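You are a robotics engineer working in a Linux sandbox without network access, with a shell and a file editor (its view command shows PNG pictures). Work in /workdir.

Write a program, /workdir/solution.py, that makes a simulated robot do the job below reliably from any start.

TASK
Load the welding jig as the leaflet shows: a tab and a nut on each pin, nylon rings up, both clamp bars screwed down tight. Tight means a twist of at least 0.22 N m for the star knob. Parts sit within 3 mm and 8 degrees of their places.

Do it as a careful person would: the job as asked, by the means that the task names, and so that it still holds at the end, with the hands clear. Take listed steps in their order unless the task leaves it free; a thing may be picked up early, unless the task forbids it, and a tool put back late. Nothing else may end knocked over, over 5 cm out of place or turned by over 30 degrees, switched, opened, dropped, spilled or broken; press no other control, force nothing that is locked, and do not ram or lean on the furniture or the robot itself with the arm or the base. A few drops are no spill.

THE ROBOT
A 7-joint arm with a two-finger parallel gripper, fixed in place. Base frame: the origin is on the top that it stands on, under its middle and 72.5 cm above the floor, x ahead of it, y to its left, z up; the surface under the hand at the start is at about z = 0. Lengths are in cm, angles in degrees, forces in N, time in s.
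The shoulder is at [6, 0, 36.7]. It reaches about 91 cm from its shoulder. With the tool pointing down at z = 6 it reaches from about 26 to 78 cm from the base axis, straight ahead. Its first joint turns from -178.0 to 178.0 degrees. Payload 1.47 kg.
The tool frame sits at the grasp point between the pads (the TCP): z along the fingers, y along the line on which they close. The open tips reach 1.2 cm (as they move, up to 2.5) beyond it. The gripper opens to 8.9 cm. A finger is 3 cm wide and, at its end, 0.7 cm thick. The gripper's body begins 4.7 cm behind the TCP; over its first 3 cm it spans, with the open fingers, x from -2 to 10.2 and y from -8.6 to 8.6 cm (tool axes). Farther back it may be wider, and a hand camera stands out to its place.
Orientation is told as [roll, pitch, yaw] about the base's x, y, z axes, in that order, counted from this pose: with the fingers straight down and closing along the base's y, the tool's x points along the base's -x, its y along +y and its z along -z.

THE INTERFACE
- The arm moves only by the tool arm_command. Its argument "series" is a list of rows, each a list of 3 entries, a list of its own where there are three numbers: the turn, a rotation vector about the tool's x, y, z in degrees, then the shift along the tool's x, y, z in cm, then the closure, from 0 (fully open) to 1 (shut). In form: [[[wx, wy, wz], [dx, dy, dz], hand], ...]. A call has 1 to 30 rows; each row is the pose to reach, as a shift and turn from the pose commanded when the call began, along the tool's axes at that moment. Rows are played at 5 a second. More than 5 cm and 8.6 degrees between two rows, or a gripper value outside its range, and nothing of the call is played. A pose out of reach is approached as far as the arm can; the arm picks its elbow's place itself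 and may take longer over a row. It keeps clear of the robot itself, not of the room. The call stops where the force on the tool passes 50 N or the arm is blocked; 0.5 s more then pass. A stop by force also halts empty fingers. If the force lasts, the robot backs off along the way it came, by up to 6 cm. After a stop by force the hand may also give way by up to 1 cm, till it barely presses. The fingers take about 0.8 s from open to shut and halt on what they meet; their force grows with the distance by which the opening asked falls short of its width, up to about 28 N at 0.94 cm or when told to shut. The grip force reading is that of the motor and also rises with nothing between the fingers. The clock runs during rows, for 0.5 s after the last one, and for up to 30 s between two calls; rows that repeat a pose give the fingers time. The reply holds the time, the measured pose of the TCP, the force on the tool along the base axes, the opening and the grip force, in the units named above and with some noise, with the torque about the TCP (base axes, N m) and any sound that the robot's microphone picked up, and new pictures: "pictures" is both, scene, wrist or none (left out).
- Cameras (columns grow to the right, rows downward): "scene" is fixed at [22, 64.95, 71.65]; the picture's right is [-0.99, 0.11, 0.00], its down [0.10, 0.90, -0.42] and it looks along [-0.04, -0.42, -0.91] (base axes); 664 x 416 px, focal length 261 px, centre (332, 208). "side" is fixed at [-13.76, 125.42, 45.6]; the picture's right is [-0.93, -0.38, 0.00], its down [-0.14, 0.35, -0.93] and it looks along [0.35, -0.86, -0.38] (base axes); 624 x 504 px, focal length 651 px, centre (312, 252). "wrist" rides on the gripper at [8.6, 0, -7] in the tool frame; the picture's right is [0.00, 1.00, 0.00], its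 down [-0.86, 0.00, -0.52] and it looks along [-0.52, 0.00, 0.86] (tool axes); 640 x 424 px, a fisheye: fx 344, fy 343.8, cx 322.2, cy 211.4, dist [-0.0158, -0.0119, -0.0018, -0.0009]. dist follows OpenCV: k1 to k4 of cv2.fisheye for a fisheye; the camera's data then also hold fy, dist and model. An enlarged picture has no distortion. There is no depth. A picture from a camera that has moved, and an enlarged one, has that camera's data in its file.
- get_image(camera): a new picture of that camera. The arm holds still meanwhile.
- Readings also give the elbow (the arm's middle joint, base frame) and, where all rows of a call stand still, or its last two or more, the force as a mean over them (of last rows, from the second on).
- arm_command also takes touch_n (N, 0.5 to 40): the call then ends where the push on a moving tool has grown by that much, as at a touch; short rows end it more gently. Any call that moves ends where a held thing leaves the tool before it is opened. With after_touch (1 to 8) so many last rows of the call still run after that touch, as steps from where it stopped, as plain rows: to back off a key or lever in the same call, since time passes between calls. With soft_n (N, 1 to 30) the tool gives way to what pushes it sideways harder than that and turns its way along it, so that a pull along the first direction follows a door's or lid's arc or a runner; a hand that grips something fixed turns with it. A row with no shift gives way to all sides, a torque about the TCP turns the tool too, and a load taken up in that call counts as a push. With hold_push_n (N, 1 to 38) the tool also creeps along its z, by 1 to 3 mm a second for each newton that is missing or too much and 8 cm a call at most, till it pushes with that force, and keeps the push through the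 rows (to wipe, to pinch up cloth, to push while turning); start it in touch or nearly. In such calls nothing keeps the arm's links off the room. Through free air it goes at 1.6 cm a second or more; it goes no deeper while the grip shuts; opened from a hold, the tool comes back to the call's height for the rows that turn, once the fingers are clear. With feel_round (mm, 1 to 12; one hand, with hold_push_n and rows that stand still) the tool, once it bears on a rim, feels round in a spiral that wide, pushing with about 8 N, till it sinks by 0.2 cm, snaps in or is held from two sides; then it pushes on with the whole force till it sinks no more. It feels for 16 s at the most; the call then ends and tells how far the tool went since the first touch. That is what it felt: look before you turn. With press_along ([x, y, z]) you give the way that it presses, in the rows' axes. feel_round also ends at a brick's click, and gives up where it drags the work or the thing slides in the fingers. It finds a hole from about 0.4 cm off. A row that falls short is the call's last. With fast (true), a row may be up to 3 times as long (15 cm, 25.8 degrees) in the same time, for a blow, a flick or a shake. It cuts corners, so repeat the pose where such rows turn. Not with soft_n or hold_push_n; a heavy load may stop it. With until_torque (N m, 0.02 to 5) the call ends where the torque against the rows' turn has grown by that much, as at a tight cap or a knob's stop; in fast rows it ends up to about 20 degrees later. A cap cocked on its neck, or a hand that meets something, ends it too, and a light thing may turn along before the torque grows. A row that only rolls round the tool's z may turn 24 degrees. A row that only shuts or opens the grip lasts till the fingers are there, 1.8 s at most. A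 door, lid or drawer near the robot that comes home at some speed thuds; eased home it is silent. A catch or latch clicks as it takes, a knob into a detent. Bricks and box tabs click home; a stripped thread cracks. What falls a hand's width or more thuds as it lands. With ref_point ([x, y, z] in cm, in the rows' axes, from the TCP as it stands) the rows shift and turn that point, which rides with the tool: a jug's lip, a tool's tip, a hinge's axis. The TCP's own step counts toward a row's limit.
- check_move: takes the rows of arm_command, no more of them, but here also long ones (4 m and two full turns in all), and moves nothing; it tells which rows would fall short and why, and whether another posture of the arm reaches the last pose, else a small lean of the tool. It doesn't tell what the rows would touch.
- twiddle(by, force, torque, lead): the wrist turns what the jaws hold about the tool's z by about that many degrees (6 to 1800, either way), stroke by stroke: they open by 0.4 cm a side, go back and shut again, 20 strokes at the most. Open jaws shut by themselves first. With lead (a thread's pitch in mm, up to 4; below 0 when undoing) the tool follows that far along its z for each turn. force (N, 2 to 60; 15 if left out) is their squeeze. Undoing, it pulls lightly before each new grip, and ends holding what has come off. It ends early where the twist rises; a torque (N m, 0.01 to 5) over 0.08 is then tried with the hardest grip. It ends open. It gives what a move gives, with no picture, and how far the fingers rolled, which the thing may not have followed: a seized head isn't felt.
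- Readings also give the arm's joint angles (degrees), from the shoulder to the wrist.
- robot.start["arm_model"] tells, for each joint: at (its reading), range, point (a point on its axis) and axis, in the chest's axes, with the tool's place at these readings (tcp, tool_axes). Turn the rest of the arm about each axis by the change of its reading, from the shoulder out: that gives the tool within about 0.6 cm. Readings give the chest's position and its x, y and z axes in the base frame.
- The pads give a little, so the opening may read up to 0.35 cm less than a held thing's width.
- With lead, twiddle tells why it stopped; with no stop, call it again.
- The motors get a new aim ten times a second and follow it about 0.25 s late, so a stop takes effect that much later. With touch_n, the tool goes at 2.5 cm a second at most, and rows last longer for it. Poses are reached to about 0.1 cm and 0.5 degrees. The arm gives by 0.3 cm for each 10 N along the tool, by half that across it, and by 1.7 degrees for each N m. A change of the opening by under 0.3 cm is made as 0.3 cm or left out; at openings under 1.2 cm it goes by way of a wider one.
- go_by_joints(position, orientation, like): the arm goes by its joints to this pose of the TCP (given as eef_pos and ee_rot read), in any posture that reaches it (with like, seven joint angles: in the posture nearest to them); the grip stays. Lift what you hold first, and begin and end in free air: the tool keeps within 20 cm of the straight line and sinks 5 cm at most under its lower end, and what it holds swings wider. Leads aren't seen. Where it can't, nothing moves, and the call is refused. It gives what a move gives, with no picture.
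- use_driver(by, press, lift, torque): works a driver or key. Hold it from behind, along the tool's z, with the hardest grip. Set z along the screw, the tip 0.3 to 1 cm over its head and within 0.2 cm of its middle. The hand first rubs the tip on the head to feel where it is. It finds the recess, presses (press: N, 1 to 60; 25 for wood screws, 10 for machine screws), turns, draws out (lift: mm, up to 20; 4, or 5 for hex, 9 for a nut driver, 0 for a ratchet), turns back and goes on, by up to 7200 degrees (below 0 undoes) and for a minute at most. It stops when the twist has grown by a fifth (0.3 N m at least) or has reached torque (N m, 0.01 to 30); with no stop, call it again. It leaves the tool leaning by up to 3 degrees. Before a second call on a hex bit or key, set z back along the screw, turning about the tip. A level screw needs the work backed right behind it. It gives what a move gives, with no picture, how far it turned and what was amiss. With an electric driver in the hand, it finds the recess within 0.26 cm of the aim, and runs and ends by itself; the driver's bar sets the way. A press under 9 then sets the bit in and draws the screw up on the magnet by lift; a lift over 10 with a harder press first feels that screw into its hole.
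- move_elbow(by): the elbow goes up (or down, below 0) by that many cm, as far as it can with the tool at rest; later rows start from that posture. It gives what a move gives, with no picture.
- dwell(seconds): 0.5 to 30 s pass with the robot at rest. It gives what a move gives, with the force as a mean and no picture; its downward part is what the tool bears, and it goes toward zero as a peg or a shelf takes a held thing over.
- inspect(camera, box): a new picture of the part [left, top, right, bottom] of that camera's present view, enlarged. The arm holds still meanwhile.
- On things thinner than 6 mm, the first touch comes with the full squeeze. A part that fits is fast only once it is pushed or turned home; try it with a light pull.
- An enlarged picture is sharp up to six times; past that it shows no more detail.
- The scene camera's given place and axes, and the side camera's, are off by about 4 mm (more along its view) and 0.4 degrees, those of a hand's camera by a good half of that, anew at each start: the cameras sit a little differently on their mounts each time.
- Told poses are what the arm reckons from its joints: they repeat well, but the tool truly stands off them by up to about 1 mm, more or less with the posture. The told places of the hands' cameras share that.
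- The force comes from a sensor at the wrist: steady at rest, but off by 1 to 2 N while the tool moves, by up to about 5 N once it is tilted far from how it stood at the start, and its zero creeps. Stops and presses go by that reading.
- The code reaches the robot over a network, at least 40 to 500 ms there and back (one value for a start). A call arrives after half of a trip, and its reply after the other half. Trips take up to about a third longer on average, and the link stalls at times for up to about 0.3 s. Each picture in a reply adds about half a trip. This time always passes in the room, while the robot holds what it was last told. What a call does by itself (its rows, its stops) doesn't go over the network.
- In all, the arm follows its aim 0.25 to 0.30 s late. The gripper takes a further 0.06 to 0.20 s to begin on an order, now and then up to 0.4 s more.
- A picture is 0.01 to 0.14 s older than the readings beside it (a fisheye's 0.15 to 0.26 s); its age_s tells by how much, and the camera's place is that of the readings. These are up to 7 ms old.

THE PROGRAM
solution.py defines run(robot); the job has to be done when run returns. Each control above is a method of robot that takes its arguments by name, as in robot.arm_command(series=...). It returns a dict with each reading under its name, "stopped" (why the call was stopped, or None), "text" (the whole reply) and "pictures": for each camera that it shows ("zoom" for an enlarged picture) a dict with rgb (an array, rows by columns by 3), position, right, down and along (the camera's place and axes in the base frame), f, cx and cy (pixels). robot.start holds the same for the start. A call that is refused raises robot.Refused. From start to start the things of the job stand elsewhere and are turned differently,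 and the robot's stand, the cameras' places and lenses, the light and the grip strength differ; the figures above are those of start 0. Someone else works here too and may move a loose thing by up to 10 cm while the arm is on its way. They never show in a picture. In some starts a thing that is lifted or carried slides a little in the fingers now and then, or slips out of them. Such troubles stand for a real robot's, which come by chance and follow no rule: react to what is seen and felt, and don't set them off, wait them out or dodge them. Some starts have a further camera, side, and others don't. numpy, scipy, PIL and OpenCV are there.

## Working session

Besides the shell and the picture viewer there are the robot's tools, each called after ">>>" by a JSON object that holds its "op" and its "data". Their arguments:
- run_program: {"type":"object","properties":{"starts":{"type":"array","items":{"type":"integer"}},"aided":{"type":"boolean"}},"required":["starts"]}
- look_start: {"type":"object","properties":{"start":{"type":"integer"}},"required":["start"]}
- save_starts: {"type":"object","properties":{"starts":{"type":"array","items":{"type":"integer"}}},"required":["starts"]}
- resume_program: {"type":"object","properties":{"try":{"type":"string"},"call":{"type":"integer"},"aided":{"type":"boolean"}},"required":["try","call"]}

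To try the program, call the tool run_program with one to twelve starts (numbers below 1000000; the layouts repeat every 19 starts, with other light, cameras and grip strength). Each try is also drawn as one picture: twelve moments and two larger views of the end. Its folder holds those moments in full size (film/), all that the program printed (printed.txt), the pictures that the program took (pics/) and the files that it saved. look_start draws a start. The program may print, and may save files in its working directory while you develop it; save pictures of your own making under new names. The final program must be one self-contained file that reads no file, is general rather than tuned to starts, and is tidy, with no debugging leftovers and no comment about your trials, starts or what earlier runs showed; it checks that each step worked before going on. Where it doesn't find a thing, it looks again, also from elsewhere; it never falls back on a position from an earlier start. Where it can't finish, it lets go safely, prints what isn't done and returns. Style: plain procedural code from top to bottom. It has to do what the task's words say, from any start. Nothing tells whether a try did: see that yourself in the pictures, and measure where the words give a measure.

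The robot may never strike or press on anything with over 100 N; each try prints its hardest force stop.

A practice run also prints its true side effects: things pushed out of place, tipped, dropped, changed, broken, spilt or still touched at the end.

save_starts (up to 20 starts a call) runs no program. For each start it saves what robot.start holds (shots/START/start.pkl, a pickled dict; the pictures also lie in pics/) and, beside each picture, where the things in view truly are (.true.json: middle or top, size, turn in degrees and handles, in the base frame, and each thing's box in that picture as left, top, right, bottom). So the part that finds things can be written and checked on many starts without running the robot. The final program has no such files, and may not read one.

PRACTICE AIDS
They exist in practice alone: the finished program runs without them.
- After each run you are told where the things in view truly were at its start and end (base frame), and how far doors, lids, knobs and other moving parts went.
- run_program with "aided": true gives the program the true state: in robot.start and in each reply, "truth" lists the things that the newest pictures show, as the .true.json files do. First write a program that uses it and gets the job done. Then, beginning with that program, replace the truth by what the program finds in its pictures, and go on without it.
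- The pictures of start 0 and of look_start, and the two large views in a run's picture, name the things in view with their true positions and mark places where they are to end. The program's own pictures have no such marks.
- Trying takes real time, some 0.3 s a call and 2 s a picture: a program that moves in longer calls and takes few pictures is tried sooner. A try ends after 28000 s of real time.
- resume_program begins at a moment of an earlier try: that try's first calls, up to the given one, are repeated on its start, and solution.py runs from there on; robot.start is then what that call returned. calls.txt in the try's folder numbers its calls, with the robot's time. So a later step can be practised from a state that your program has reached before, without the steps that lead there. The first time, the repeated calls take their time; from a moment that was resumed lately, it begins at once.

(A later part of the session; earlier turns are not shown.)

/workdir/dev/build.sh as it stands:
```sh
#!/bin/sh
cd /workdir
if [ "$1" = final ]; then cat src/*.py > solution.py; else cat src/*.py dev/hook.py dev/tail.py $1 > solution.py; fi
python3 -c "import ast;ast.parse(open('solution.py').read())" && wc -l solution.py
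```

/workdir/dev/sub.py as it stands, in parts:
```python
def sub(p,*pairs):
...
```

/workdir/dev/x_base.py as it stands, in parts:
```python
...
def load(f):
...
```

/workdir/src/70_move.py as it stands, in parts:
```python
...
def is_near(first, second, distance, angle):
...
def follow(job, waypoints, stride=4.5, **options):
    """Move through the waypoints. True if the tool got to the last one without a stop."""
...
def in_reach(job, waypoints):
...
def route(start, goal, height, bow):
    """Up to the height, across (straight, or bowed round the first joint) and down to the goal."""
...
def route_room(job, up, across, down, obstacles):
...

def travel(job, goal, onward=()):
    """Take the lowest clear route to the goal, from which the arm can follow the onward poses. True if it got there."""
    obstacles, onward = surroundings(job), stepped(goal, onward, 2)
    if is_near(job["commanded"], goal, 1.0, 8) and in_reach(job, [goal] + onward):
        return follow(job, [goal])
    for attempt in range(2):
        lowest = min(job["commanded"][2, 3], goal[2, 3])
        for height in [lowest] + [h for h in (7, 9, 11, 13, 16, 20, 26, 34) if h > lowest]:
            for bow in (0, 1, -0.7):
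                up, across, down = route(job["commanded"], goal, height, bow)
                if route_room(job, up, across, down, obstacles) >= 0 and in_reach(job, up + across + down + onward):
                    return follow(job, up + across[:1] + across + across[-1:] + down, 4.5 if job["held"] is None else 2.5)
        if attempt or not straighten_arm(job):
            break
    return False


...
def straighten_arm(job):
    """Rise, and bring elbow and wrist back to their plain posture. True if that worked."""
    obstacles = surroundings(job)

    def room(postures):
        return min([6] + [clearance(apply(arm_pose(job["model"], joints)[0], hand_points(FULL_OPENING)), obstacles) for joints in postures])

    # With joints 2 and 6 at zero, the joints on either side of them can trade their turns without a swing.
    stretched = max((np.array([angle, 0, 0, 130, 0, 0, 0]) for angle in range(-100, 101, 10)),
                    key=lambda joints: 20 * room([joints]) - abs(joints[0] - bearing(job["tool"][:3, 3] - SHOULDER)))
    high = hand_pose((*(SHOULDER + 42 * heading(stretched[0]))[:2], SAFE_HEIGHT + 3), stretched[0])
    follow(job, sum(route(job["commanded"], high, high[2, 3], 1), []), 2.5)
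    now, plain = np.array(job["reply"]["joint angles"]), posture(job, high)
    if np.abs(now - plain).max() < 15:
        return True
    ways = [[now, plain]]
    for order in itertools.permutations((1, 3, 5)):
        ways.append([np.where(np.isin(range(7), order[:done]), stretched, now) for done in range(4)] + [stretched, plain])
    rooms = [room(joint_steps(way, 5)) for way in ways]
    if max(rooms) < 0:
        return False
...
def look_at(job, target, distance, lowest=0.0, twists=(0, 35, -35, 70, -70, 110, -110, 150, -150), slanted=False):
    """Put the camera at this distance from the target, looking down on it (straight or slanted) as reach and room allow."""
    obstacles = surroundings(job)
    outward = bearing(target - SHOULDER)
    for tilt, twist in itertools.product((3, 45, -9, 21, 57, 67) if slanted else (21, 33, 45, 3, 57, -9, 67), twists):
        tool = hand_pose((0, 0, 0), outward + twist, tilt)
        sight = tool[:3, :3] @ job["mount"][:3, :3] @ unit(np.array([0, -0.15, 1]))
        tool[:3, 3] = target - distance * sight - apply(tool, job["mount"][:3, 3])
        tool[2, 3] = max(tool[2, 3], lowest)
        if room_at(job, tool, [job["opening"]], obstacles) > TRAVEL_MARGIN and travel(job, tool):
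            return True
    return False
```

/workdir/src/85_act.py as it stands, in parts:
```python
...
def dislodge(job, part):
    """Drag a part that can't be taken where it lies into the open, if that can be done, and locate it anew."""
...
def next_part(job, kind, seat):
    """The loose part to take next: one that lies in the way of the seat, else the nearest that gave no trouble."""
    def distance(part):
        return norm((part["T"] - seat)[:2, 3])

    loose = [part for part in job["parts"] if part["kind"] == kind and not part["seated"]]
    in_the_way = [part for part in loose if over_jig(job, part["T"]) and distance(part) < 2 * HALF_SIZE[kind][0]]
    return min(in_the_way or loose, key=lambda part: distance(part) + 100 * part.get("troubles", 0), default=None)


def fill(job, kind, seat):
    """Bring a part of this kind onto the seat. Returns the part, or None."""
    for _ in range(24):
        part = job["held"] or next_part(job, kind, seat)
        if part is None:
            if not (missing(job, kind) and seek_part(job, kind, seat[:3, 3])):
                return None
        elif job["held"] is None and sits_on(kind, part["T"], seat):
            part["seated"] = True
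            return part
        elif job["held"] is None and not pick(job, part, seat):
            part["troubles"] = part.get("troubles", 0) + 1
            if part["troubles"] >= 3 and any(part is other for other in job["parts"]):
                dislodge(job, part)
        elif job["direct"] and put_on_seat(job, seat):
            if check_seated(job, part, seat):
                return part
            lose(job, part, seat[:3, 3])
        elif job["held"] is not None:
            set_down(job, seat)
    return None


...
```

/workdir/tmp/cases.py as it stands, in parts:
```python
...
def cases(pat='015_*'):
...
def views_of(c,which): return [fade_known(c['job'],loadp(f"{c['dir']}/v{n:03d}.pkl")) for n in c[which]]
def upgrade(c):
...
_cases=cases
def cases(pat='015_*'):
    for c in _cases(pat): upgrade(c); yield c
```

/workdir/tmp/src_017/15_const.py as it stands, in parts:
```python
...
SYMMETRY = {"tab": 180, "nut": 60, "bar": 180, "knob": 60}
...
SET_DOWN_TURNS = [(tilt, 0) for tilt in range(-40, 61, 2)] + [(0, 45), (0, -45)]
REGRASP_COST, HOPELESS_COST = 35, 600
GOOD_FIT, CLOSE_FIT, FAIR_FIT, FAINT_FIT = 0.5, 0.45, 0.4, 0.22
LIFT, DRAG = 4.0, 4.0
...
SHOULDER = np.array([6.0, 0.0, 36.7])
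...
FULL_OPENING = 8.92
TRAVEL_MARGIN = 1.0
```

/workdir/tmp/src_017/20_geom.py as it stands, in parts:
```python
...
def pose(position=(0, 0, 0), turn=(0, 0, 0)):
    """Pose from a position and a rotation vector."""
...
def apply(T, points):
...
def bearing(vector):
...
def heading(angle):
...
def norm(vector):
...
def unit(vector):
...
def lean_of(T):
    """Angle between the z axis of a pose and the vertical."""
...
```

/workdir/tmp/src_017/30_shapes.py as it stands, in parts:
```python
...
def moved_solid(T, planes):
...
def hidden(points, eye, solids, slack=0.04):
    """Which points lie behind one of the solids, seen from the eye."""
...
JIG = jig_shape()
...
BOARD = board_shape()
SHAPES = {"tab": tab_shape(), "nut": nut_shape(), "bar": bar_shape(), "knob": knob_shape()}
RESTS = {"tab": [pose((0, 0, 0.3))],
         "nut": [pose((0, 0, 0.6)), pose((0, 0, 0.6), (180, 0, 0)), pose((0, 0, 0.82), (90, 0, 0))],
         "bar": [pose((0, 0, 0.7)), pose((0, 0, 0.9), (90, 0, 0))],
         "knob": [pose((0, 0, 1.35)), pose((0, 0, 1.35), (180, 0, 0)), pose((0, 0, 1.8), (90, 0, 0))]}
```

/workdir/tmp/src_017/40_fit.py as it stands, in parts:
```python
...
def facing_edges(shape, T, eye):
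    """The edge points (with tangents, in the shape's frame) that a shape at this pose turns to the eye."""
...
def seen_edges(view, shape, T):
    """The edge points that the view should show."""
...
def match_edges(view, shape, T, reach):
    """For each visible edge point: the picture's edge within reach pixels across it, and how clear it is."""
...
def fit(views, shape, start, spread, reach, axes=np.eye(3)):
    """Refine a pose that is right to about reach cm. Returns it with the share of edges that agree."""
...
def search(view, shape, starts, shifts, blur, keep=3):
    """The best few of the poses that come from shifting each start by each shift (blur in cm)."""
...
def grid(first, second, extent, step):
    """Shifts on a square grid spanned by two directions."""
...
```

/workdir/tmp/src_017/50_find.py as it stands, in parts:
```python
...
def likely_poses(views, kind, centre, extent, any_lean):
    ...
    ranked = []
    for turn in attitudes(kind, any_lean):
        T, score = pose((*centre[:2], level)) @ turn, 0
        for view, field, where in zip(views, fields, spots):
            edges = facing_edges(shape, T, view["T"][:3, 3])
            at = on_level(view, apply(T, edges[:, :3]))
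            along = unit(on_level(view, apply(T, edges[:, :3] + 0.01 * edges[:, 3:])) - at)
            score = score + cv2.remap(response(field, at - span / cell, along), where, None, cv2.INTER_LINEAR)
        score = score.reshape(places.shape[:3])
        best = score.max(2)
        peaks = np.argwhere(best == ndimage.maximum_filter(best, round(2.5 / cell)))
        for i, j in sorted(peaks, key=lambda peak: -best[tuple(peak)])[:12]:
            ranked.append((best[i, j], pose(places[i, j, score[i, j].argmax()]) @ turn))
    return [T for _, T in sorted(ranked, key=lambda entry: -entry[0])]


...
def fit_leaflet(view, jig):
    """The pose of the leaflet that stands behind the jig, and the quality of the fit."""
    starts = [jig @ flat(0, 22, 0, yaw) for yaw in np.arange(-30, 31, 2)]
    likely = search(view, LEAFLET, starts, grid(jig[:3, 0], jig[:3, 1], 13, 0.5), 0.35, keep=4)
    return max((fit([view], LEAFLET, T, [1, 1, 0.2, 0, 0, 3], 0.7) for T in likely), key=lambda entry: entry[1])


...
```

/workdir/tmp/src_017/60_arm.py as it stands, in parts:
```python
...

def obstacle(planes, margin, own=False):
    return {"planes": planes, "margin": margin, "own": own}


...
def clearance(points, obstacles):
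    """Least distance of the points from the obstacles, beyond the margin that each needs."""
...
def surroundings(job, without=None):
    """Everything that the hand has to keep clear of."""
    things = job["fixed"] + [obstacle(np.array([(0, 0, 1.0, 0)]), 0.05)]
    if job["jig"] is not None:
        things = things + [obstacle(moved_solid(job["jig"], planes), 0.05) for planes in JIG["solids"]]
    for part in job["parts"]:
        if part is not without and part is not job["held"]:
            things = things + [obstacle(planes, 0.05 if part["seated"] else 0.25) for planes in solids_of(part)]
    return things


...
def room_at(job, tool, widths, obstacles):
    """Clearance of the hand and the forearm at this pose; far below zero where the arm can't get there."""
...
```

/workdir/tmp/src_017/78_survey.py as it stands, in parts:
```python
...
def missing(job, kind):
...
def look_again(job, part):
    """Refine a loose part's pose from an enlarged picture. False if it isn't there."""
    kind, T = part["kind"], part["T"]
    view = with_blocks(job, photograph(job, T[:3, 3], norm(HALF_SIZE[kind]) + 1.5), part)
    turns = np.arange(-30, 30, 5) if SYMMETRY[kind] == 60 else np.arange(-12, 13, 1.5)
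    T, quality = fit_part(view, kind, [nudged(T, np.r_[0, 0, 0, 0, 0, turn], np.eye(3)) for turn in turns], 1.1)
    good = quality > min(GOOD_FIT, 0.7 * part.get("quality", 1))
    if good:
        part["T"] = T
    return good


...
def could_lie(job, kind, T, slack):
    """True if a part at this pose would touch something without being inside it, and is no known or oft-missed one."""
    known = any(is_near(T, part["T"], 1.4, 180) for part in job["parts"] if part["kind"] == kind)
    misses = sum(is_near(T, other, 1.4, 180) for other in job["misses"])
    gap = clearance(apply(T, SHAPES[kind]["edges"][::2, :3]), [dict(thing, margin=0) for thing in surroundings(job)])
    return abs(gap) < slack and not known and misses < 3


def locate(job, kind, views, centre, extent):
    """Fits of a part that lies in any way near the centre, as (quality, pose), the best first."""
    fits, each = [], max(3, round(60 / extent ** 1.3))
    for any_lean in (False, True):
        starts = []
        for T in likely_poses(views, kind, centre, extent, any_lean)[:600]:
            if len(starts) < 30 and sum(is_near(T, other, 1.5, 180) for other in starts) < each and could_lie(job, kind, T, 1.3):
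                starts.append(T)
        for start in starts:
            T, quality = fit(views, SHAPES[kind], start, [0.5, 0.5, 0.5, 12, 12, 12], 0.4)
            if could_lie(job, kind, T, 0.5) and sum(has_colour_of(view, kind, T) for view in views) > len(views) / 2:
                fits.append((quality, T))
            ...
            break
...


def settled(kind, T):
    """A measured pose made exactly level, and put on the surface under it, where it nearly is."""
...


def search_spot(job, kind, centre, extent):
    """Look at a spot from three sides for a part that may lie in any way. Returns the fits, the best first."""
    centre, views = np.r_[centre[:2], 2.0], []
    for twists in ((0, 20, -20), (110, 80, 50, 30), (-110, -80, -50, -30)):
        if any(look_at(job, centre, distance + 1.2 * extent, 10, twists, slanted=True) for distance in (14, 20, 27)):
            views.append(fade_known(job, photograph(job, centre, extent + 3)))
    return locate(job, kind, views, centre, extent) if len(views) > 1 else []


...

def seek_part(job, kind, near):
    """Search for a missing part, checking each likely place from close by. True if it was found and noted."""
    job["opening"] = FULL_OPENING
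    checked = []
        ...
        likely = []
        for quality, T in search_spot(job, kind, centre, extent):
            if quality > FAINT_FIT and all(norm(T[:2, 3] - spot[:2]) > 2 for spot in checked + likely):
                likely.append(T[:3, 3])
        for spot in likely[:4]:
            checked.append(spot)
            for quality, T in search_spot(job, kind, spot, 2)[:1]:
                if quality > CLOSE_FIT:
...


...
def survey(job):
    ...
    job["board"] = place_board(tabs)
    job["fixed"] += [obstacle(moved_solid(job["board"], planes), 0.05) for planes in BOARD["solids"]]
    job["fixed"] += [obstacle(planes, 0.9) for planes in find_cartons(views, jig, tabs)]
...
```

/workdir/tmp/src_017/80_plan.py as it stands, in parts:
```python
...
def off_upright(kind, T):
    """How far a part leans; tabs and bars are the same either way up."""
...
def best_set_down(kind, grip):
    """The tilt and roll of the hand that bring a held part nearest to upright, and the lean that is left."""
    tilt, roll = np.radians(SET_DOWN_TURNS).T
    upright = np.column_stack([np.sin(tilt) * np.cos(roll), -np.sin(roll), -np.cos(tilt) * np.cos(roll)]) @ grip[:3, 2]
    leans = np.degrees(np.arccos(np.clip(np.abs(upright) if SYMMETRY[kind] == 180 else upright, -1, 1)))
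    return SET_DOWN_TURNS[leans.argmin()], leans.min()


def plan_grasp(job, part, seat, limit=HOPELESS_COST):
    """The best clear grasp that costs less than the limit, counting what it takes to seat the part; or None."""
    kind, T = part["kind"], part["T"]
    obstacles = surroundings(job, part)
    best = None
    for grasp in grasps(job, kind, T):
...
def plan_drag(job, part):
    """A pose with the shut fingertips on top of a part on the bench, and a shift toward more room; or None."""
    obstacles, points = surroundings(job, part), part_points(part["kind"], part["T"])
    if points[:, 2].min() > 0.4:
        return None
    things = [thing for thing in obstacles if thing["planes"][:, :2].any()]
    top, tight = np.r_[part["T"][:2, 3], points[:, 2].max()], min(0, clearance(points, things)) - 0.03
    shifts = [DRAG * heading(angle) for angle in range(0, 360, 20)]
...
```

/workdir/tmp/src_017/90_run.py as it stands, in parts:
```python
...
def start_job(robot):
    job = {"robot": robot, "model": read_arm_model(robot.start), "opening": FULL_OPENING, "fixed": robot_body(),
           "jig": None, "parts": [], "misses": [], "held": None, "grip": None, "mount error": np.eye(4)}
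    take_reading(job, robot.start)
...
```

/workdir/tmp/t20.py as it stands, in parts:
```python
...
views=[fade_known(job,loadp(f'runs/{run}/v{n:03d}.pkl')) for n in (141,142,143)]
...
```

```bash
cd /workdir && cat dev/sub.py; cat runs/01[5-8]_*/log.txt | grep -o "\] \(stopped in row [0-9]*: \)\?the [a-z ,'()]*" | sed -E 's/stopped in row [0-9]*: //' | cut -c1-110 | sort | uniq -c; cat runs/01[5-8]_*/log.txt | grep -o "KEY [a-z ]*" | cut -c1-60| sort | uniq -c | sort -rn | head -20; cat src/75_jig.py; cat tmp/t13.py
```

```text
def sub(p,*pairs):
    s=open(p).read()
    for a,b in zip(pairs[::2],pairs[1::2]):
        assert a in s,(p,a)
        s=s.replace(a,b)
    open(p,'w').write(s)
      2 ] the arm has no room for the strokes g
      1 ] the arm was blocked
      4 ] the arm was blocked (arm near the robot's body)
      3 ] the arm was blocked (forearm on something outside)
      7 ] the arm was blocked (forearm on the robot's body)
    410 ] the force on the tool changed by as much as was asked
      3 ] the force on the tool passed its limit at 
      7 ] the held thing left the tool
     31 ] the twist at the wrist rose to the torque asked for g
    744 KEY hardest press of base
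    470 KEY stopped in row 
    149 KEY stops so far
    127 KEY strokes
    127 KEY fingers rolled
     43 KEY the tool went since the first touch
     31 KEY out of reach
     13 KEY the forearm leant on something
      1 KEY heard
# ---------------------------------------------------------------- the jig and the hand camera

def fit_rough_jig(view, rough):
    """The jig's pose near a rough one, whichever way round it stands, and the quality of the fit."""
    starts = [rough @ flat(0, 0, 0, flip + yaw) for flip in (0, 180) for yaw in np.arange(-15, 16, 1.5)]
    likely = search(view, JIG, starts, grid((1, 0, 0), (0, 1, 0), 3.5, 0.25), 0.2, keep=6)
    return max((fit([view], JIG, T, [1, 1, 0.4, 0, 0, 3], 0.6) for T in likely), key=lambda entry: entry[1])


def find_jig(job):
    """Spot the jig in the scene camera, else by a sweep of the hand camera, and confirm it from above."""
    for angle in (None, 0, 40, 80, 120, -40, -80, -120):
        if angle is None:
            view = make_view(job["robot"].start["pictures"]["scene"])
        elif look_at(job, 48 * heading(angle), 42, SAFE_HEIGHT):
            view = photograph(job)
        else:
            continue
        score, rough = spot_jig(view)
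        if score > 0.1 and look_at(job, rough[:3, 3], 40, SAFE_HEIGHT):
            jig, quality = fit_rough_jig(photograph(job, rough[:3, 3], 22), rough)
            if quality > 0.45:
                job["jig"] = flat(*jig[:2, 3], 0, bearing(jig[:3, 0]))
                return True
    return False


def find_leaflet(job):
    """Find the leaflet behind the jig, and keep clear of it and of what is behind it. True if it was found."""
    jig = job["jig"]
    for x, y in ((0, 4), (0, 16), (-14, 16), (14, 16), (0, -8)):
        if not look_at(job, apply(jig, (x, y, 0)), 40, SAFE_HEIGHT):
            continue
        T, quality = fit_leaflet(photograph(job), jig)
        if quality > 0.45:
            job["leaflet"] = flat(*T[:2, 3], 0, bearing(T[:3, 0]))
            steeper = np.vstack([solid(rectangle(-21.5, 21.5, 0, 20), 0, 27.2), (0, -0.88, 0.475, 0)])
            wall = np.array([(0, -1.0, 0, -apply(inverse(jig) @ job["leaflet"], (0, 24, 0))[1])])
            job["fixed"] += [obstacle(moved_solid(job["leaflet"], steeper), 0.35), obstacle(moved_solid(jig, wall), 0)]
            return True
    return False


def calibrate(job):
    """Look at the jig closely from several sides; settle its pose and how the camera sits on the hand."""
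    jig, matches = job["jig"], []
    for twist, x in ((-130, -7), (-45, 7), (45, -7), (130, 7)):
        target = apply(jig, (x, 0, PAD_TOP))
        if not look_at(job, target, 19, twists=[twist]):
            continue
        view = photograph(job, target, 9)
        likely = search(view, JIG, [jig], grid((1, 0, 0), (0, 1, 0), 1.5, 0.08), 0.08)[0]
        seen, quality = fit([view], JIG, likely, [0.5, 0.5, 0.5, 0.5, 0.5, 1], 0.3)
        if quality > 0.45:
            matches.append((view, *match_edges(view, JIG, seen, 3)))
    if len(matches) < 2:
        return False

    def misses(v):
        error = pose(v[3:6], v[6:])
        return edge_misses([(dict(view, T=view["told"] @ error), *rest) for view, *rest in matches], jig @ flat(v[0], v[1], 0, v[2]))

    values, weights = np.zeros(9), 0.03 * np.concatenate([match[4] for match in matches])
    for scale in (60, 20, 8, 5):
        values = solve(misses, weights, values, [1, 1, 2] + [0.25] * 6, scale)
    job["jig"], job["mount error"] = jig @ flat(values[0], values[1], 0, values[2]), pose(values[3:6], values[6:])
    return np.median(np.abs(misses(values))) < 4


exec(open('tmp/cases.py').read())
class R:
    Refused=Exception
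    def check_move(self,**k): return {'text':'ok'}
for n,c in enumerate(cases()):
    if n%2!=int(sys.argv[1]): continue
    kind=c['kind']; job=c['job']; job['robot']=R()
    F=locate(job,kind,views_of(c,'close'),c['cc'],2)
    if not F: print(c['name'],'none'); continue
    q,T=F[0]; part={'kind':kind,'T':settled(kind,T),'seated':False}; job['parts'].append(part)
    taken=[p['T'][:3,3] for p in job['parts'] if p['kind']==kind and p['seated']]
    seats=[job['jig']@flat(x,y,SEAT_HEIGHT[kind],90 if kind=='tab' else 0) for x,y in ([(x,0) for x in PINS] if kind in('tab','nut') else [(x,STUD_Y) for x in STUDS])]
    seat=[s for s in seats if all(norm(s[:3,3]-t)>1 for t in taken)][0]
    t0=time.time(); P=plan_grasp(job,part,seat)
    print(c['name'][4:],kind,'q%.2f lean %d'%(q,lean_of(T)),apply(inverse(job['jig']),T[:3,3]),'PLAN' ,None if P is None else ('cost %d direct %s lean %d'%(P['cost'],P['direct'],180-lean_of(P['tool']))),'%.0fs'%(time.time()-t0),flush=True)
    pickle.dump((part,seat),open('tmp/part_%s.pkl'%c['name'].replace('/','_').replace(':','_'),'wb'))
```

```bash
cd /workdir && grep -h "KEY hardest press" runs/01[5-8]_*/log.txt | grep -o "hardest press[^K]*" | sort | uniq -c; grep -c "KEY hardest press" runs/01[5-8]_*/log.txt | grep -v ":0"; grep -h "KEY heard" runs/01[5-8]_*/log.txt | sed 's/.*KEY heard/heard/' | cut -c1-200
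cat > tmp/e1.py <<'E'
exec(open('dev/sub.py').read())
sub('src/30_shapes.py','''pose((0, 0, 1.35), (180, 0, 0)), pose((0, 0, 1.8), (90, 0, 0))]}''','''pose((0, 0, 1.35), (180, 0, 0)), pose((0, 0, 1.8), (90, 0, 0)),
                  pose((0, 0, 1.45), (60, 0, 0))]}''')
sub('src/15_const.py','0.5, 0.45, 0.4, 0.22','0.5, 0.47, 0.4, 0.2')
sub('src/78_survey.py','''    turns = np.arange(-30, 30, 5) if SYMMETRY[kind] == 60 else np.arange(-12, 13, 1.5)
''','''    if "quality" in part and len(seen_edges(view, SHAPES[kind], T)) < 0.6 * len(facing_edges(SHAPES[kind], T, view["T"][:3, 3])):
        return True
    turns = np.arange(-30, 30, 5) if SYMMETRY[kind] == 60 else np.arange(-12, 13, 1.5)
''','''from an enlarged picture. False if it isn't there."""''','''from an enlarged picture, unless it is mostly hidden. False if it isn't there."""''',
'''    """True if a part at this pose would touch something without being inside it, and is no known or oft-missed one."""
    known = any(is_near(T, part["T"], 1.4, 180) for part in job["parts"] if part["kind"] == kind)
    misses = sum(is_near(T, other, 1.4, 180) for other in job["misses"])
    gap = clearance(apply(T, SHAPES[kind]["edges"][::2, :3]), [dict(thing, margin=0) for thing in surroundings(job)])
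    return abs(gap) < slack and not known and misses < 3
''','''    """True if a part could stay at this pose, on the bench or borne by jig, board or parts, and is no known or oft-missed one."""
    known = any(is_near(T, part["T"], 1.4, 180) for part in job["parts"] if part["kind"] == kind)
    if known or sum(is_near(T, other, 1.4, 180) for other in job["misses"]) >= 3:
        return False
    points, things = apply(T, SHAPES[kind]["edges"][::2, :3]), surroundings(job)
    props = [dict(thing, margin=0) for thing in things if thing["bears"]]
    resting = points[:, 2].min() < slack and any(abs(off_upright(kind, T) - lean_of(rest)) < 24 * slack for rest in RESTS[kind])
    return (resting or clearance(points, props) < slack + 0.2) and clearance(points, [dict(thing, margin=0) for thing in things]) > -slack
''',
'''            if len(starts) < 30 and sum(is_near(T, other, 1.5, 180) for other in starts) < each and could_lie(job, kind, T, 1.3):
                starts.append(T)
''','''            slants = [T[:3, 2] @ other[:3, 2] for other in starts if is_near(T, other, 1.5, 180)]
            if len(starts) < 30 and len(slants) < each and sum(slant > 0.97 for slant in slants) < 3 and could_lie(job, kind, T, 1.3):
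                starts.append(T)
''',
'''def search_spot(job, kind, centre, extent):''','''def search_spot(job, kind, centre, extent, turn):''',
'''    for twists in ((0, 20, -20), (110, 80, 50, 30), (-110, -80, -50, -30)):
        if any(look_at(job, centre, distance + 1.2 * extent, 10, twists, slanted=True) for distance in (14, 20, 27)):
''','''    for twists in ((0, 20, -20), (110, 80, 50, 30), (-110, -80, -50, -30)):
        if any(look_at(job, centre, distance + 1.2 * extent, 10, np.add(twists, turn), slanted=True) for distance in (14, 20, 27)):
''',
'''def seek_part(job, kind, near):
    """Search for a missing part, checking each likely place from close by. True if it was found and noted."""''',
'''def seek_part(job, kind, near, turn=0):
    """Search for a missing part, checking each likely place from close by; a turn gives other views. True if it was found."""''',
'''        for quality, T in search_spot(job, kind, centre, extent):
            if quality > FAINT_FIT and all(norm(T[:2, 3] - spot[:2]) > 2 for spot in checked + likely):
                likely.append(T[:3, 3])
''','''        for quality, T in search_spot(job, kind, centre, extent, turn):
            passed_over = likely if quality > CLOSE_FIT else likely + checked
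            if quality > FAINT_FIT and all(norm(T[:2, 3] - spot[:2]) > 2 for spot in passed_over):
                likely.append(T[:3, 3])
''','''search_spot(job, kind, spot, 2)[:1]''','''search_spot(job, kind, spot, 2, turn)[:1]''',
'''job["fixed"] += [obstacle(moved_solid(job["board"], planes), 0.05) for planes in BOARD["solids"]]''',
'''job["fixed"] += [obstacle(moved_solid(job["board"], planes), 0.05, bears=True) for planes in BOARD["solids"]]''')
sub('src/60_arm.py','''def obstacle(planes, margin, own=False):
    return {"planes": planes, "margin": margin, "own": own}''','''def obstacle(planes, margin, own=False, bears=False):
    """A solid to keep clear of; it may be the robot's own, or one that a fallen part can lie on."""
    return {"planes": planes, "margin": margin, "own": own, "bears": bears}''',
'''planes), 0.05) for planes in JIG["solids"]]''','''planes), 0.05, bears=True) for planes in JIG["solids"]]''',
'''0.05 if part["seated"] else 0.25) for''','''0.05 if part["seated"] else 0.25, bears=True) for''')
sub('src/70_move.py','''def travel(job, goal, onward=()):''','''def traverse(job, poses):
    """Follow a route through free air. If the hand meets something there, it gives way and goes by touch from then on."""
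    arrived = follow(job, poses, 4.5 if job["held"] is None else 2.5, **({"touch_n": BUMP_FORCE} if job["bumped"] else {}))
    force = np.array(job["reply"]["ft_force"])
    if norm(force) < BUMP_FORCE and "force" not in (job["reply"]["stopped"] or ""):
        return arrived
    job["bumped"] = True
    follow(job, [pose(unit(force) + (0, 0, 2)) @ job["commanded"]], 0.4, touch_n=BUMP_FORCE)
    return False


def travel(job, goal, onward=()):''',
'''return follow(job, up + across[:1] + across + across[-1:] + down, 4.5 if job["held"] is None else 2.5)''',
'''return traverse(job, up + across[:1] + across + across[-1:] + down)''',
'''    follow(job, sum(route(job["commanded"], high, high[2, 3], 1), []), 2.5)
''','''    rises = [route(job["commanded"], high, height, 1) for height in (high[2, 3], 20, 14)]
    clear = (rise for rise in rises if route_room(job, *rise, obstacles) >= 0 and in_reach(job, sum(rise, [])))
    traverse(job, sum(next(clear, rises[0]), []))
''',
'''    obstacles = surroundings(job)
    outward = bearing(target - SHOULDER)
''','''    if abs(job["reply"]["joint angles"][4]) > 105:
        straighten_arm(job)
    obstacles = surroundings(job)
    outward = bearing(target - SHOULDER)
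''',
'''        if room_at(job, tool, [job["opening"]], obstacles) > TRAVEL_MARGIN and travel(job, tool):
            return True''','''        roomy = norm((tool[:3, 3] - SHOULDER)[:2]) > NEAREST_LOOK and room_at(job, tool, [job["opening"]], obstacles) > TRAVEL_MARGIN
        if roomy and travel(job, tool):
            return True''')
sub('src/15_const.py','TRAVEL_MARGIN = 1.0','TRAVEL_MARGIN, NEAREST_LOOK = 1.0, 17.5\nBUMP_FORCE = 12')
sub('src/90_run.py','"held": None, "grip": None, ','"held": None, "grip": None, "bumped": False, ')
sub('src/80_plan.py','''    """The tilt and roll of the hand that bring a held part nearest to upright, and the lean that is left."""
    tilt, roll = np.radians(SET_DOWN_TURNS).T
    upright = np.column_stack([np.sin(tilt) * np.cos(roll), -np.sin(roll), -np.cos(tilt) * np.cos(roll)]) @ grip[:3, 2]
    leans = np.degrees(np.arccos(np.clip(np.abs(upright) if SYMMETRY[kind] == 180 else upright, -1, 1)))
    return SET_DOWN_TURNS[leans.argmin()], leans.min()
''','''    """The tilt and roll of the hand that bring a held part nearest to upright, and the lean that is left.

    A nut or knob that can't be brought near upright is laid squarely on its side, which counts as a lean of 50.
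    """
    tilt, roll = np.radians(SET_DOWN_TURNS).T
    up = np.column_stack([np.sin(tilt) * np.cos(roll), -np.sin(roll), -np.cos(tilt) * np.cos(roll)]) @ grip[:3, :3]
    leans = np.degrees(np.arccos(np.clip(np.abs(up[:, 2]) if SYMMETRY[kind] == 180 else up[:, 2], -1, 1)))
    if SYMMETRY[kind] == 60:
        sideways = np.abs(up @ np.array([heading(turn) for turn in (30, 90, 150)]).T).max(1)
        leans = np.where(leans < 50, leans, 50 + np.degrees(np.arccos(sideways.clip(0, 1))))
    return SET_DOWN_TURNS[leans.argmin()], leans.min()
''',
'''on top of a part on the bench, and a shift''','''on top of a part, and a shift''',
'''    if points[:, 2].min() > 0.4:
        return None
    things = [thing for thing in obstacles if thing["planes"][:, :2].any()]
''','''    beneath = np.r_[part["T"][:2, 3], points[:, 2].min() - 0.3][None]
    things = [thing for thing in obstacles if thing["planes"][:, :2].any() and clearance(beneath, [dict(thing, margin=0)]) > 0]
''')
sub('src/85_act.py','''        part = job["held"] or next_part(job, kind, seat)
        if part is None:
            if not (missing(job, kind) and seek_part(job, kind, seat[:3, 3])):
                return None
        elif job["held"] is None and sits_on''','''        if missing(job, kind) and not seek_part(job, kind, seat[:3, 3], 50):
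            return None
        part = job["held"] or next_part(job, kind, seat)
        if job["held"] is None and sits_on''',
'''part.get("troubles", 0), default=None)''','''part.get("troubles", 0))''')
sub('src/75_jig.py','''0.6) for T in likely), key=lambda entry: entry[1])''','''0.6) for T in likely), key=lambda entry: entry[1], default=(rough, 0))''',
'''        likely = search(view, JIG, [jig], grid((1, 0, 0), (0, 1, 0), 1.5, 0.08), 0.08)[0]
        seen, quality = fit([view], JIG, likely, [0.5, 0.5, 0.5, 0.5, 0.5, 1], 0.3)
        if quality > 0.45:
            matches.append((view, *match_edges(view, JIG, seen, 3)))
''','''        for likely in search(view, JIG, [jig], grid((1, 0, 0), (0, 1, 0), 1.5, 0.08), 0.08):
            seen, quality = fit([view], JIG, likely, [0.5, 0.5, 0.5, 0.5, 0.5, 1], 0.3)
            if quality > 0.45:
                matches.append((view, *match_edges(view, JIG, seen, 3)))
''')
sub('src/50_find.py','''0.7) for T in likely), key=lambda entry: entry[1])''','''0.7) for T in likely), key=lambda entry: entry[1], default=(jig, 0))''')
E
python3 tmp/e1.py
cat >> dev/lib.py <<'E'
def loadjob(run):
    job=pickle.load(open(f'runs/{run}/job.pkl','rb')); job.setdefault('bumped',False)
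    for o in job['fixed']: o.setdefault('bears',o['margin']==0.05)
    return job
E
sed -i 's/job=pickle.load(open(f.runs\/{run}\/job.pkl.,.rb.))/job=loadjob(run)/' tmp/t20.py; cat tmp/t12.py; timeout 300 python3 tmp/t20.py | cut -c1-200
```

```text
      1 hardest press of base, trunk or arm so far: 48 N 
    740 hardest press of base, trunk or arm so far: 58 N
      3 hardest press of base, trunk or arm so far: 58 N 
runs/018_start26/log.txt:744
heard: thud
exec(open('tmp/cases.py').read())
for n,c in enumerate(cases()):
    if n%2!=int(sys.argv[1]): continue
    kind=c['kind']; job=c['job']; out=[]
    for which,cen,ext in (('wide',c['near'],11),('close',c['cc'],2)):
        t0=time.time(); F=locate(job,kind,views_of(c,which),cen,ext); L=[]
        for q,T in F:
            if all(norm((T-o)[:2,3])>2 for _,o in L): L.append((q,T))
        rank=[i for i,(q,T) in enumerate(L) if norm(T[:3,3]-c['t'])<1.5]
        false=max([q for q,T in L if norm(T[:3,3]-c['t'])>1.5],default=0)
        out.append('| %s rank %s '%(which,rank[:1])+('q%.2f lean %d err %.2f'%(L[rank[0]][0],lean_of(L[rank[0]][1]),norm(L[rank[0]][1][:3,3]-c['t'])) if rank else '')+' false %.2f %.0fs'%(false,time.time()-t0))
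    print(c['name'][4:],kind,c['truth']['tilt'],*out,flush=True)
13.731743097305298
0.1092141013178838 [14.22  2.36  1.44] 98.23997876816597
0.6010513703061665 [15.85 19.31  1.44] 60.349879317489105
0.5999571081614499 [15.85 19.31  1.45] 60.3726920678642
0.5997404193539042 [15.85 19.31  1.45] 60.379115358696794
0.291916276831813 [15.6  19.13  1.26] 173.1593495554424
0.2919162768315189 [15.6  19.13  1.26] 173.15934955593036
[(0, [15.6, 19.2, 0.3], 0, np.True_), (1, [15.6, 19.2, 0.3], 0, np.True_), (2, [15.9, 18.7, 0.8], 180, np.True_), (3, [15.9, 19.0, 0.8], 180, np.True_), (4, [15.9, 19.0, 0.8], 180, np.True_), (5, [15.
[(0, [15.6, 19.2, 0.3], 0, np.True_), (1, [15.6, 19.2, 0.3], 0, np.True_), (2, [15.6, 19.2, 0.3], 0, np.True_), (3, [15.6, 19.2, 0.3], 0, np.True_), (4, [15.6, 19.2, 0.3], 0, np.True_), (5, [15.6, 19.
```

```bash
cd /workdir && cat > tmp/e2.py <<'E'
exec(open('dev/sub.py').read())
sub('src/50_find.py','''        score = score.reshape(places.shape[:3])
''','''        above_bench = places[..., 2] + apply(turn, shape["edges"][:, :3])[:, 2].min() > -1.2 * cell
        score = score.reshape(places.shape[:3]) * above_bench
''')
sub('src/78_survey.py','max(3, round(60 / extent ** 1.3))','max(4, round(60 / extent ** 1.3))','sum(slant > 0.97 for slant in slants) < 3','sum(slant > 0.97 for slant in slants) < 2')
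sub('tmp/cases.py','''    for c in _cases(pat): upgrade(c); yield c''','''    for c in _cases(pat):
        upgrade(c)
        for o in c['job']['fixed']: o['bears']=o['margin']==0.05
        c['job']['bumped']=False
        yield c''')
E
python3 tmp/e2.py; timeout 300 python3 tmp/t20.py | cut -c1-250; (timeout 1500 python3 tmp/t12.py 0 > tmp/o0 2>&1 & timeout 1500 python3 tmp/t12.py 1 > tmp/o1 2>&1; wait); cat tmp/o0 tmp/o1
```

```text
14.039273023605347
0.6012348368766032 [15.85 19.31  1.45] 60.348718717559684
0.5981248461359024 [15.85 19.31  1.45] 60.39181191969903
0.1092141013178838 [14.22  2.36  1.44] 98.23997876816597
0.6020170856769653 [15.85 19.31  1.45] 60.3487523034376
0.6008195866016464 [15.85 19.31  1.45] 60.365344996820845
0.6007805494091919 [15.85 19.31  1.45] 60.38493135629955
0.600702619173668 [15.85 19.31  1.45] 60.36124877328631
0.5997404193539042 [15.85 19.31  1.45] 60.379115358696794
[(0, [16.1, 18.7, 1.3], 180, np.True_), (1, [16.1, 18.7, 1.3], 180, np.True_), (2, [16.1, 19.0, 1.3], 180, np.True_), (3, [15.9, 18.7, 1.3], 180, np.True_), (5, [15.9, 19.0, 1.3], 180, np.True_), (6, [15.6, 19.2, 1.3], 0, np.True_), (9, [15.9, 19.2, 
[(0, [16.1, 18.7, 1.3], 180, np.True_), (1, [16.1, 18.7, 1.3], 180, np.True_), (2, [16.1, 18.7, 1.3], 180, np.True_), (3, [16.1, 18.7, 1.3], 180, np.True_), (4, [16.1, 18.7, 1.3], 180, np.True_), (5, [16.1, 18.7, 1.3], 180, np.True_), (6, [16.1, 18.7
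12/01 nut 90 | wide rank [1] q0.31 lean 172 err 0.36 false 0.34 18s | close rank [0] q0.64 lean 90 err 0.13 false 0.21 8s
12/03 nut 0 | wide rank [0] q0.47 lean 4 err 0.17 false 0.38 17s | close rank [0] q0.75 lean 0 err 0.16 false 0.00 2s
13/01 tab 17 | wide rank [0] q0.62 lean 17 err 0.14 false 0.29 25s | close rank [0] q0.72 lean 17 err 0.14 false 0.22 2s
13/03 tab 21 | wide rank [0] q0.63 lean 21 err 0.07 false 0.29 25s | close rank [0] q0.72 lean 21 err 0.06 false 0.00 2s
13/05 nut 90 | wide rank [0] q0.29 lean 173 err 0.53 false 0.27 18s | close rank [0] q0.61 lean 91 err 0.08 false 0.15 8s
13/07 nut 90 | wide rank []  false 0.28 16s | close rank [0] q0.54 lean 92 err 0.13 false 0.29 6s
13/09 bar 180 | wide rank [0] q0.82 lean 0 err 0.07 false 0.00 4s | close rank [0] q0.74 lean 0 err 0.05 false 0.09 3s
13/11 knob 180 | wide rank [0] q0.70 lean 179 err 0.15 false 0.00 4s | close rank [0] q0.75 lean 179 err 0.17 false 0.00 3s
14/02 tab 38 | wide rank [0] q0.38 lean 45 err 0.37 false 0.19 24s | close rank [0] q0.47 lean 29 err 0.37 false 0.18 12s
14/04 nut 0 | wide rank [0] q0.49 lean 5 err 0.26 false 0.29 17s | close rank [0] q0.76 lean 1 err 0.15 false 0.16 3s
14/06 nut 0 | wide rank [0] q0.44 lean 176 err 0.51 false 0.36 18s | close rank [0] q0.67 lean 0 err 0.15 false 0.19 9s
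14/08 bar 0 | wide rank [0] q0.87 lean 0 err 0.14 false 0.00 4s | close rank [0] q0.86 lean 0 err 0.16 false 0.00 4s
15/02 tab 0 | wide rank [0] q0.73 lean 1 err 0.05 false 0.59 3s | close rank [0] q0.81 lean 2 err 0.06 false 0.16 1s
16/02 tab 21 | wide rank [0] q0.57 lean 16 err 0.05 false 0.42 26s | close rank [0] q0.62 lean 24 err 0.10 false 0.27 12s
17/01 tab 156 | wide rank [0] q0.47 lean 26 err 0.07 false 0.25 24s | close rank [0] q0.56 lean 20 err 0.09 false 0.25 11s
6/02 nut 0 | wide rank [0] q0.44 lean 1 err 0.10 false 0.30 17s | close rank [0] q0.67 lean 0 err 0.13 false 0.23 9s
6/04 nut 0 | wide rank [0] q0.44 lean 11 err 0.29 false 0.38 16s | close rank [0] q0.74 lean 0 err 0.13 false 0.00 2s
12/02 nut 0 | wide rank [0] q0.60 lean 175 err 0.37 false 0.22 18s | close rank [0] q0.80 lean 0 err 0.12 false 0.22 3s
12/04 nut 90 | wide rank [0] q0.37 lean 89 err 0.10 false 0.15 17s | close rank [0] q0.64 lean 92 err 0.06 false 0.11 8s
13/02 tab 21 | wide rank [0] q0.69 lean 21 err 0.08 false 0.21 3s | close rank [0] q0.73 lean 21 err 0.06 false 0.12 1s
13/04 nut 0 | wide rank [0] q0.42 lean 172 err 0.33 false 0.31 18s | close rank [0] q0.79 lean 0 err 0.07 false 0.12 3s
13/06 nut 0 | wide rank [0] q0.43 lean 5 err 0.23 false 0.27 17s | close rank [0] q0.74 lean 0 err 0.12 false 0.00 3s
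13/08 nut 0 | wide rank [0] q0.42 lean 2 err 0.09 false 0.38 18s | close rank [0] q0.66 lean 0 err 0.11 false 0.32 9s
13/10 bar 0 | wide rank [0] q0.84 lean 0 err 0.19 false 0.00 4s | close rank [0] q0.81 lean 0 err 0.15 false 0.00 3s
14/01 tab 0 | wide rank [0] q0.60 lean 3 err 0.18 false 0.34 23s | close rank [0] q0.64 lean 1 err 0.17 false 0.28 10s
14/03 nut 0 | wide rank [0] q0.38 lean 12 err 0.25 false 0.28 16s | close rank [0] q0.72 lean 0 err 0.14 false 0.24 3s
14/05 nut 0 | wide rank [0] q0.52 lean 3 err 0.17 false 0.33 17s | close rank [0] q0.80 lean 0 err 0.15 false 0.18 3s
14/07 bar 180 | wide rank [0] q0.86 lean 0 err 0.11 false 0.00 5s | close rank [0] q0.78 lean 0 err 0.09 false 0.00 4s
15/01 tab 0 | wide rank []  false 0.61 24s | close rank [1] q0.30 lean 9 err 1.26 false 0.30 11s
16/01 tab 31 | wide rank [0] q0.58 lean 31 err 0.26 false 0.24 25s | close rank [0] q0.62 lean 31 err 0.22 false 0.16 13s
16/03 tab 21 | wide rank [0] q0.46 lean 22 err 0.34 false 0.45 25s | close rank [0] q0.51 lean 24 err 0.08 false 0.21 11s
6/01 nut 0 | wide rank [0] q0.38 lean 174 err 0.56 false 0.33 16s | close rank [0] q0.66 lean 0 err 0.09 false 0.22 8s
6/03 nut 0 | wide rank [0] q0.43 lean 3 err 0.18 false 0.29 17s | close rank [0] q0.74 lean 0 err 0.17 false 0.12 3s
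6/05 bar 180 | wide rank [0] q0.74 lean 0 err 0.09 false 0.18 4s | close rank [0] q0.80 lean 3 err 0.09 false 0.00 3s
```

```bash
cd /workdir && cat > tmp/t14.py <<'E'
exec(open('tmp/cases.py').read())
import inspect
src=open('src/78_survey.py').read(); a=src.index('def locate'); b=src.index('def settled')
for n,c in enumerate(cases()):
    if not any(k in c['name'] for k in sys.argv[1:]): continue
    kind=c['kind']; job=c['job']; out=[]
    V=views_of(c,'close')
    for lim in (2,4,99):
        exec(src[a:b].replace('slants) < 2','slants) < %d'%lim))
        F=locate(job,kind,V,c['cc'],2)
        out.append('| %d '%lim+('q%.2f lean %d err %.2f'%(F[0][0],lean_of(F[0][1]),norm(F[0][1][:3,3]-c['t'])) if F else ''))
    print(c['name'][4:],kind,c['truth']['tilt'],c['t'],c['cc'],*out,flush=True)
E
(timeout 560 python3 tmp/t14.py 15/01 14/02 16/03 > tmp/o0 2>&1 & timeout 560 python3 tmp/t14.py 16/02 17/01 16/01 > tmp/o1 2>&1; wait); cat tmp/o0 tmp/o1
```

```text
14/02 tab 38 [25.6 26.9  5.1] [25.06 26.34  5.1 ] | 2 q0.47 lean 29 err 0.37 | 4 q0.47 lean 29 err 0.37 | 99 q0.47 lean 29 err 0.37
15/01 tab 0 [ 8.8 71.4  2.3] [ 8.88 71.38  2.3 ] | 2 q0.30 lean 100 err 2.59 | 4 q0.34 lean 86 err 1.83 | 99 q0.34 lean 86 err 1.83
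16/03 tab 21 [67.7 45.1  1.8] [68.24 45.17  1.8 ] | 2 q0.51 lean 24 err 0.08 | 4 q0.51 lean 24 err 0.08 | 99 q0.51 lean 24 err 0.08
16/01 tab 31 [56.5 23.4  2.9] [56.26 23.32  2.9 ] | 2 q0.62 lean 31 err 0.22 | 4 q0.61 lean 31 err 0.23 | 99 q0.61 lean 31 err 0.23
16/02 tab 21 [72.7 38.3  1.8] [72.88 38.66  1.8 ] | 2 q0.62 lean 24 err 0.10 | 4 q0.62 lean 24 err 0.10 | 99 q0.62 lean 24 err 0.10
17/01 tab 156 [ 63.2 -19.9   1.1] [ 62.83 -20.3    1.1 ] | 2 q0.56 lean 20 err 0.09 | 4 q0.56 lean 20 err 0.09 | 99 q0.56 lean 20 err 0.09
```

```bash
cd /workdir && sed -i 's/0.5, 0.47, 0.4, 0.2/0.5, 0.45, 0.4, 0.2/' src/15_const.py && cat > tmp/x.py <<'E'
def fill(job,kind,seat):
    for k in ('nut','bar','knob','tab'):
        part=[p for p in job['parts'] if p['kind']==k][0]; before=part['T'][:3,3].copy()
        dislodge(job,part); print(k,before,'->',job['parts'][-1]['kind'],job['parts'][-1]['T'][:3,3],lean_of(job['parts'][-1]['T']))
    return None
E
dev/build.sh tmp/x.py
```

```text
1812 solution.py
```

>>> {"op": "run_program", "data": {"starts": [0], "aided": true}}

```text
start 0: the program ran to its end; ended at 341 s after 153 calls; force stops 0; side effects: none; picture: runs/019_start0/film.png
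truly, at the start (base frame, cm): strap tab middle [12.2, 75.1, 2.3], turned 17.0 degrees; nylon insert nut middle [22.5, -3.3, 0.6], turned -80.0 degrees; strap tab middle [21.1, 77.5, 2.3], turned 12.0 degrees; nylon insert nut middle [31.1, 9.6, 0.6], turned 166.0 degrees; strap tab middle [14.3, 67.4, 2.3], turned 14.0 degrees; nylon insert nut middle [34.2, 49.8, 0.6], turned 24.0 degrees; strap tab middle [23.2, 69.8, 2.3], turned 18.0 degrees; nylon insert nut middle [11.3, 29.7, 0.6], turned -108.0 degrees; clamp bar middle [11.3, 47.1, 0.7], turned -163.0 degrees; clamp bar middle [19.8, 18.7, 0.7], turned 160.0 degrees; star knob middle [31.4, 18.2, 1.4], turned 40.0 degrees; star knob middle [34.5, 30.6, 1.4], turned -124.0 degrees
truly, at the end (base frame, cm): strap tab middle [13.2, 79.4, 1.0], turned 12.0 degrees; nylon insert nut middle [22.5, -3.3, 0.6], turned -80.0 degrees; strap tab middle [21.1, 77.5, 2.3], turned 12.0 degrees; nylon insert nut middle [31.1, 9.6, 0.6], turned 166.0 degrees; strap tab middle [14.4, 67.4, 2.3], turned 14.0 degrees; nylon insert nut middle [34.2, 49.8, 0.6], turned 24.0 degrees; strap tab middle [23.2, 69.8, 2.3], turned 18.0 degrees; nylon insert nut middle [9.1, 31.8, 0.6], turned -109.0 degrees; clamp bar middle [7.4, 47.2, 0.7], turned -162.0 degrees; clamp bar middle [19.8, 18.7, 0.7], turned 160.0 degrees; star knob middle [31.4, 18.2, 1.4], turned 40.0 degrees; star knob middle [35.3, 34.5, 1.4], turned -124.0 degrees; parts board middle [17.7, 72.4, 1.0], turned -75.0 degrees
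nut [11.43 29.62  0.6 ] -> nut [ 9.14 31.82  0.6 ] 1.286339701092445e-05
bar [11.35 47.    0.7 ] -> bar [ 7.44 47.17  0.7 ] 2.561320938754782e-06
knob [34.67 30.57  1.35] -> knob [35.39 34.48  1.34] 0.0005620671461121307
tab [12.28 75.01  2.3 ] -> tab [13.31 79.36  0.99] 18.770011610674267
Not done: the tab at -12.5 cm along the jig isn't in place.
clock 341.1 views 47
```

```bash
cd /workdir && (echo "SEED=2; RATE={'tab':0.25,'nut':0.5,'bar':0.5,'knob':1}"; cat dev/inject.py) > tmp/x.py; dev/build.sh tmp/x.py; grep -c "def traverse" solution.py
```

```text
1837 solution.py
1
```

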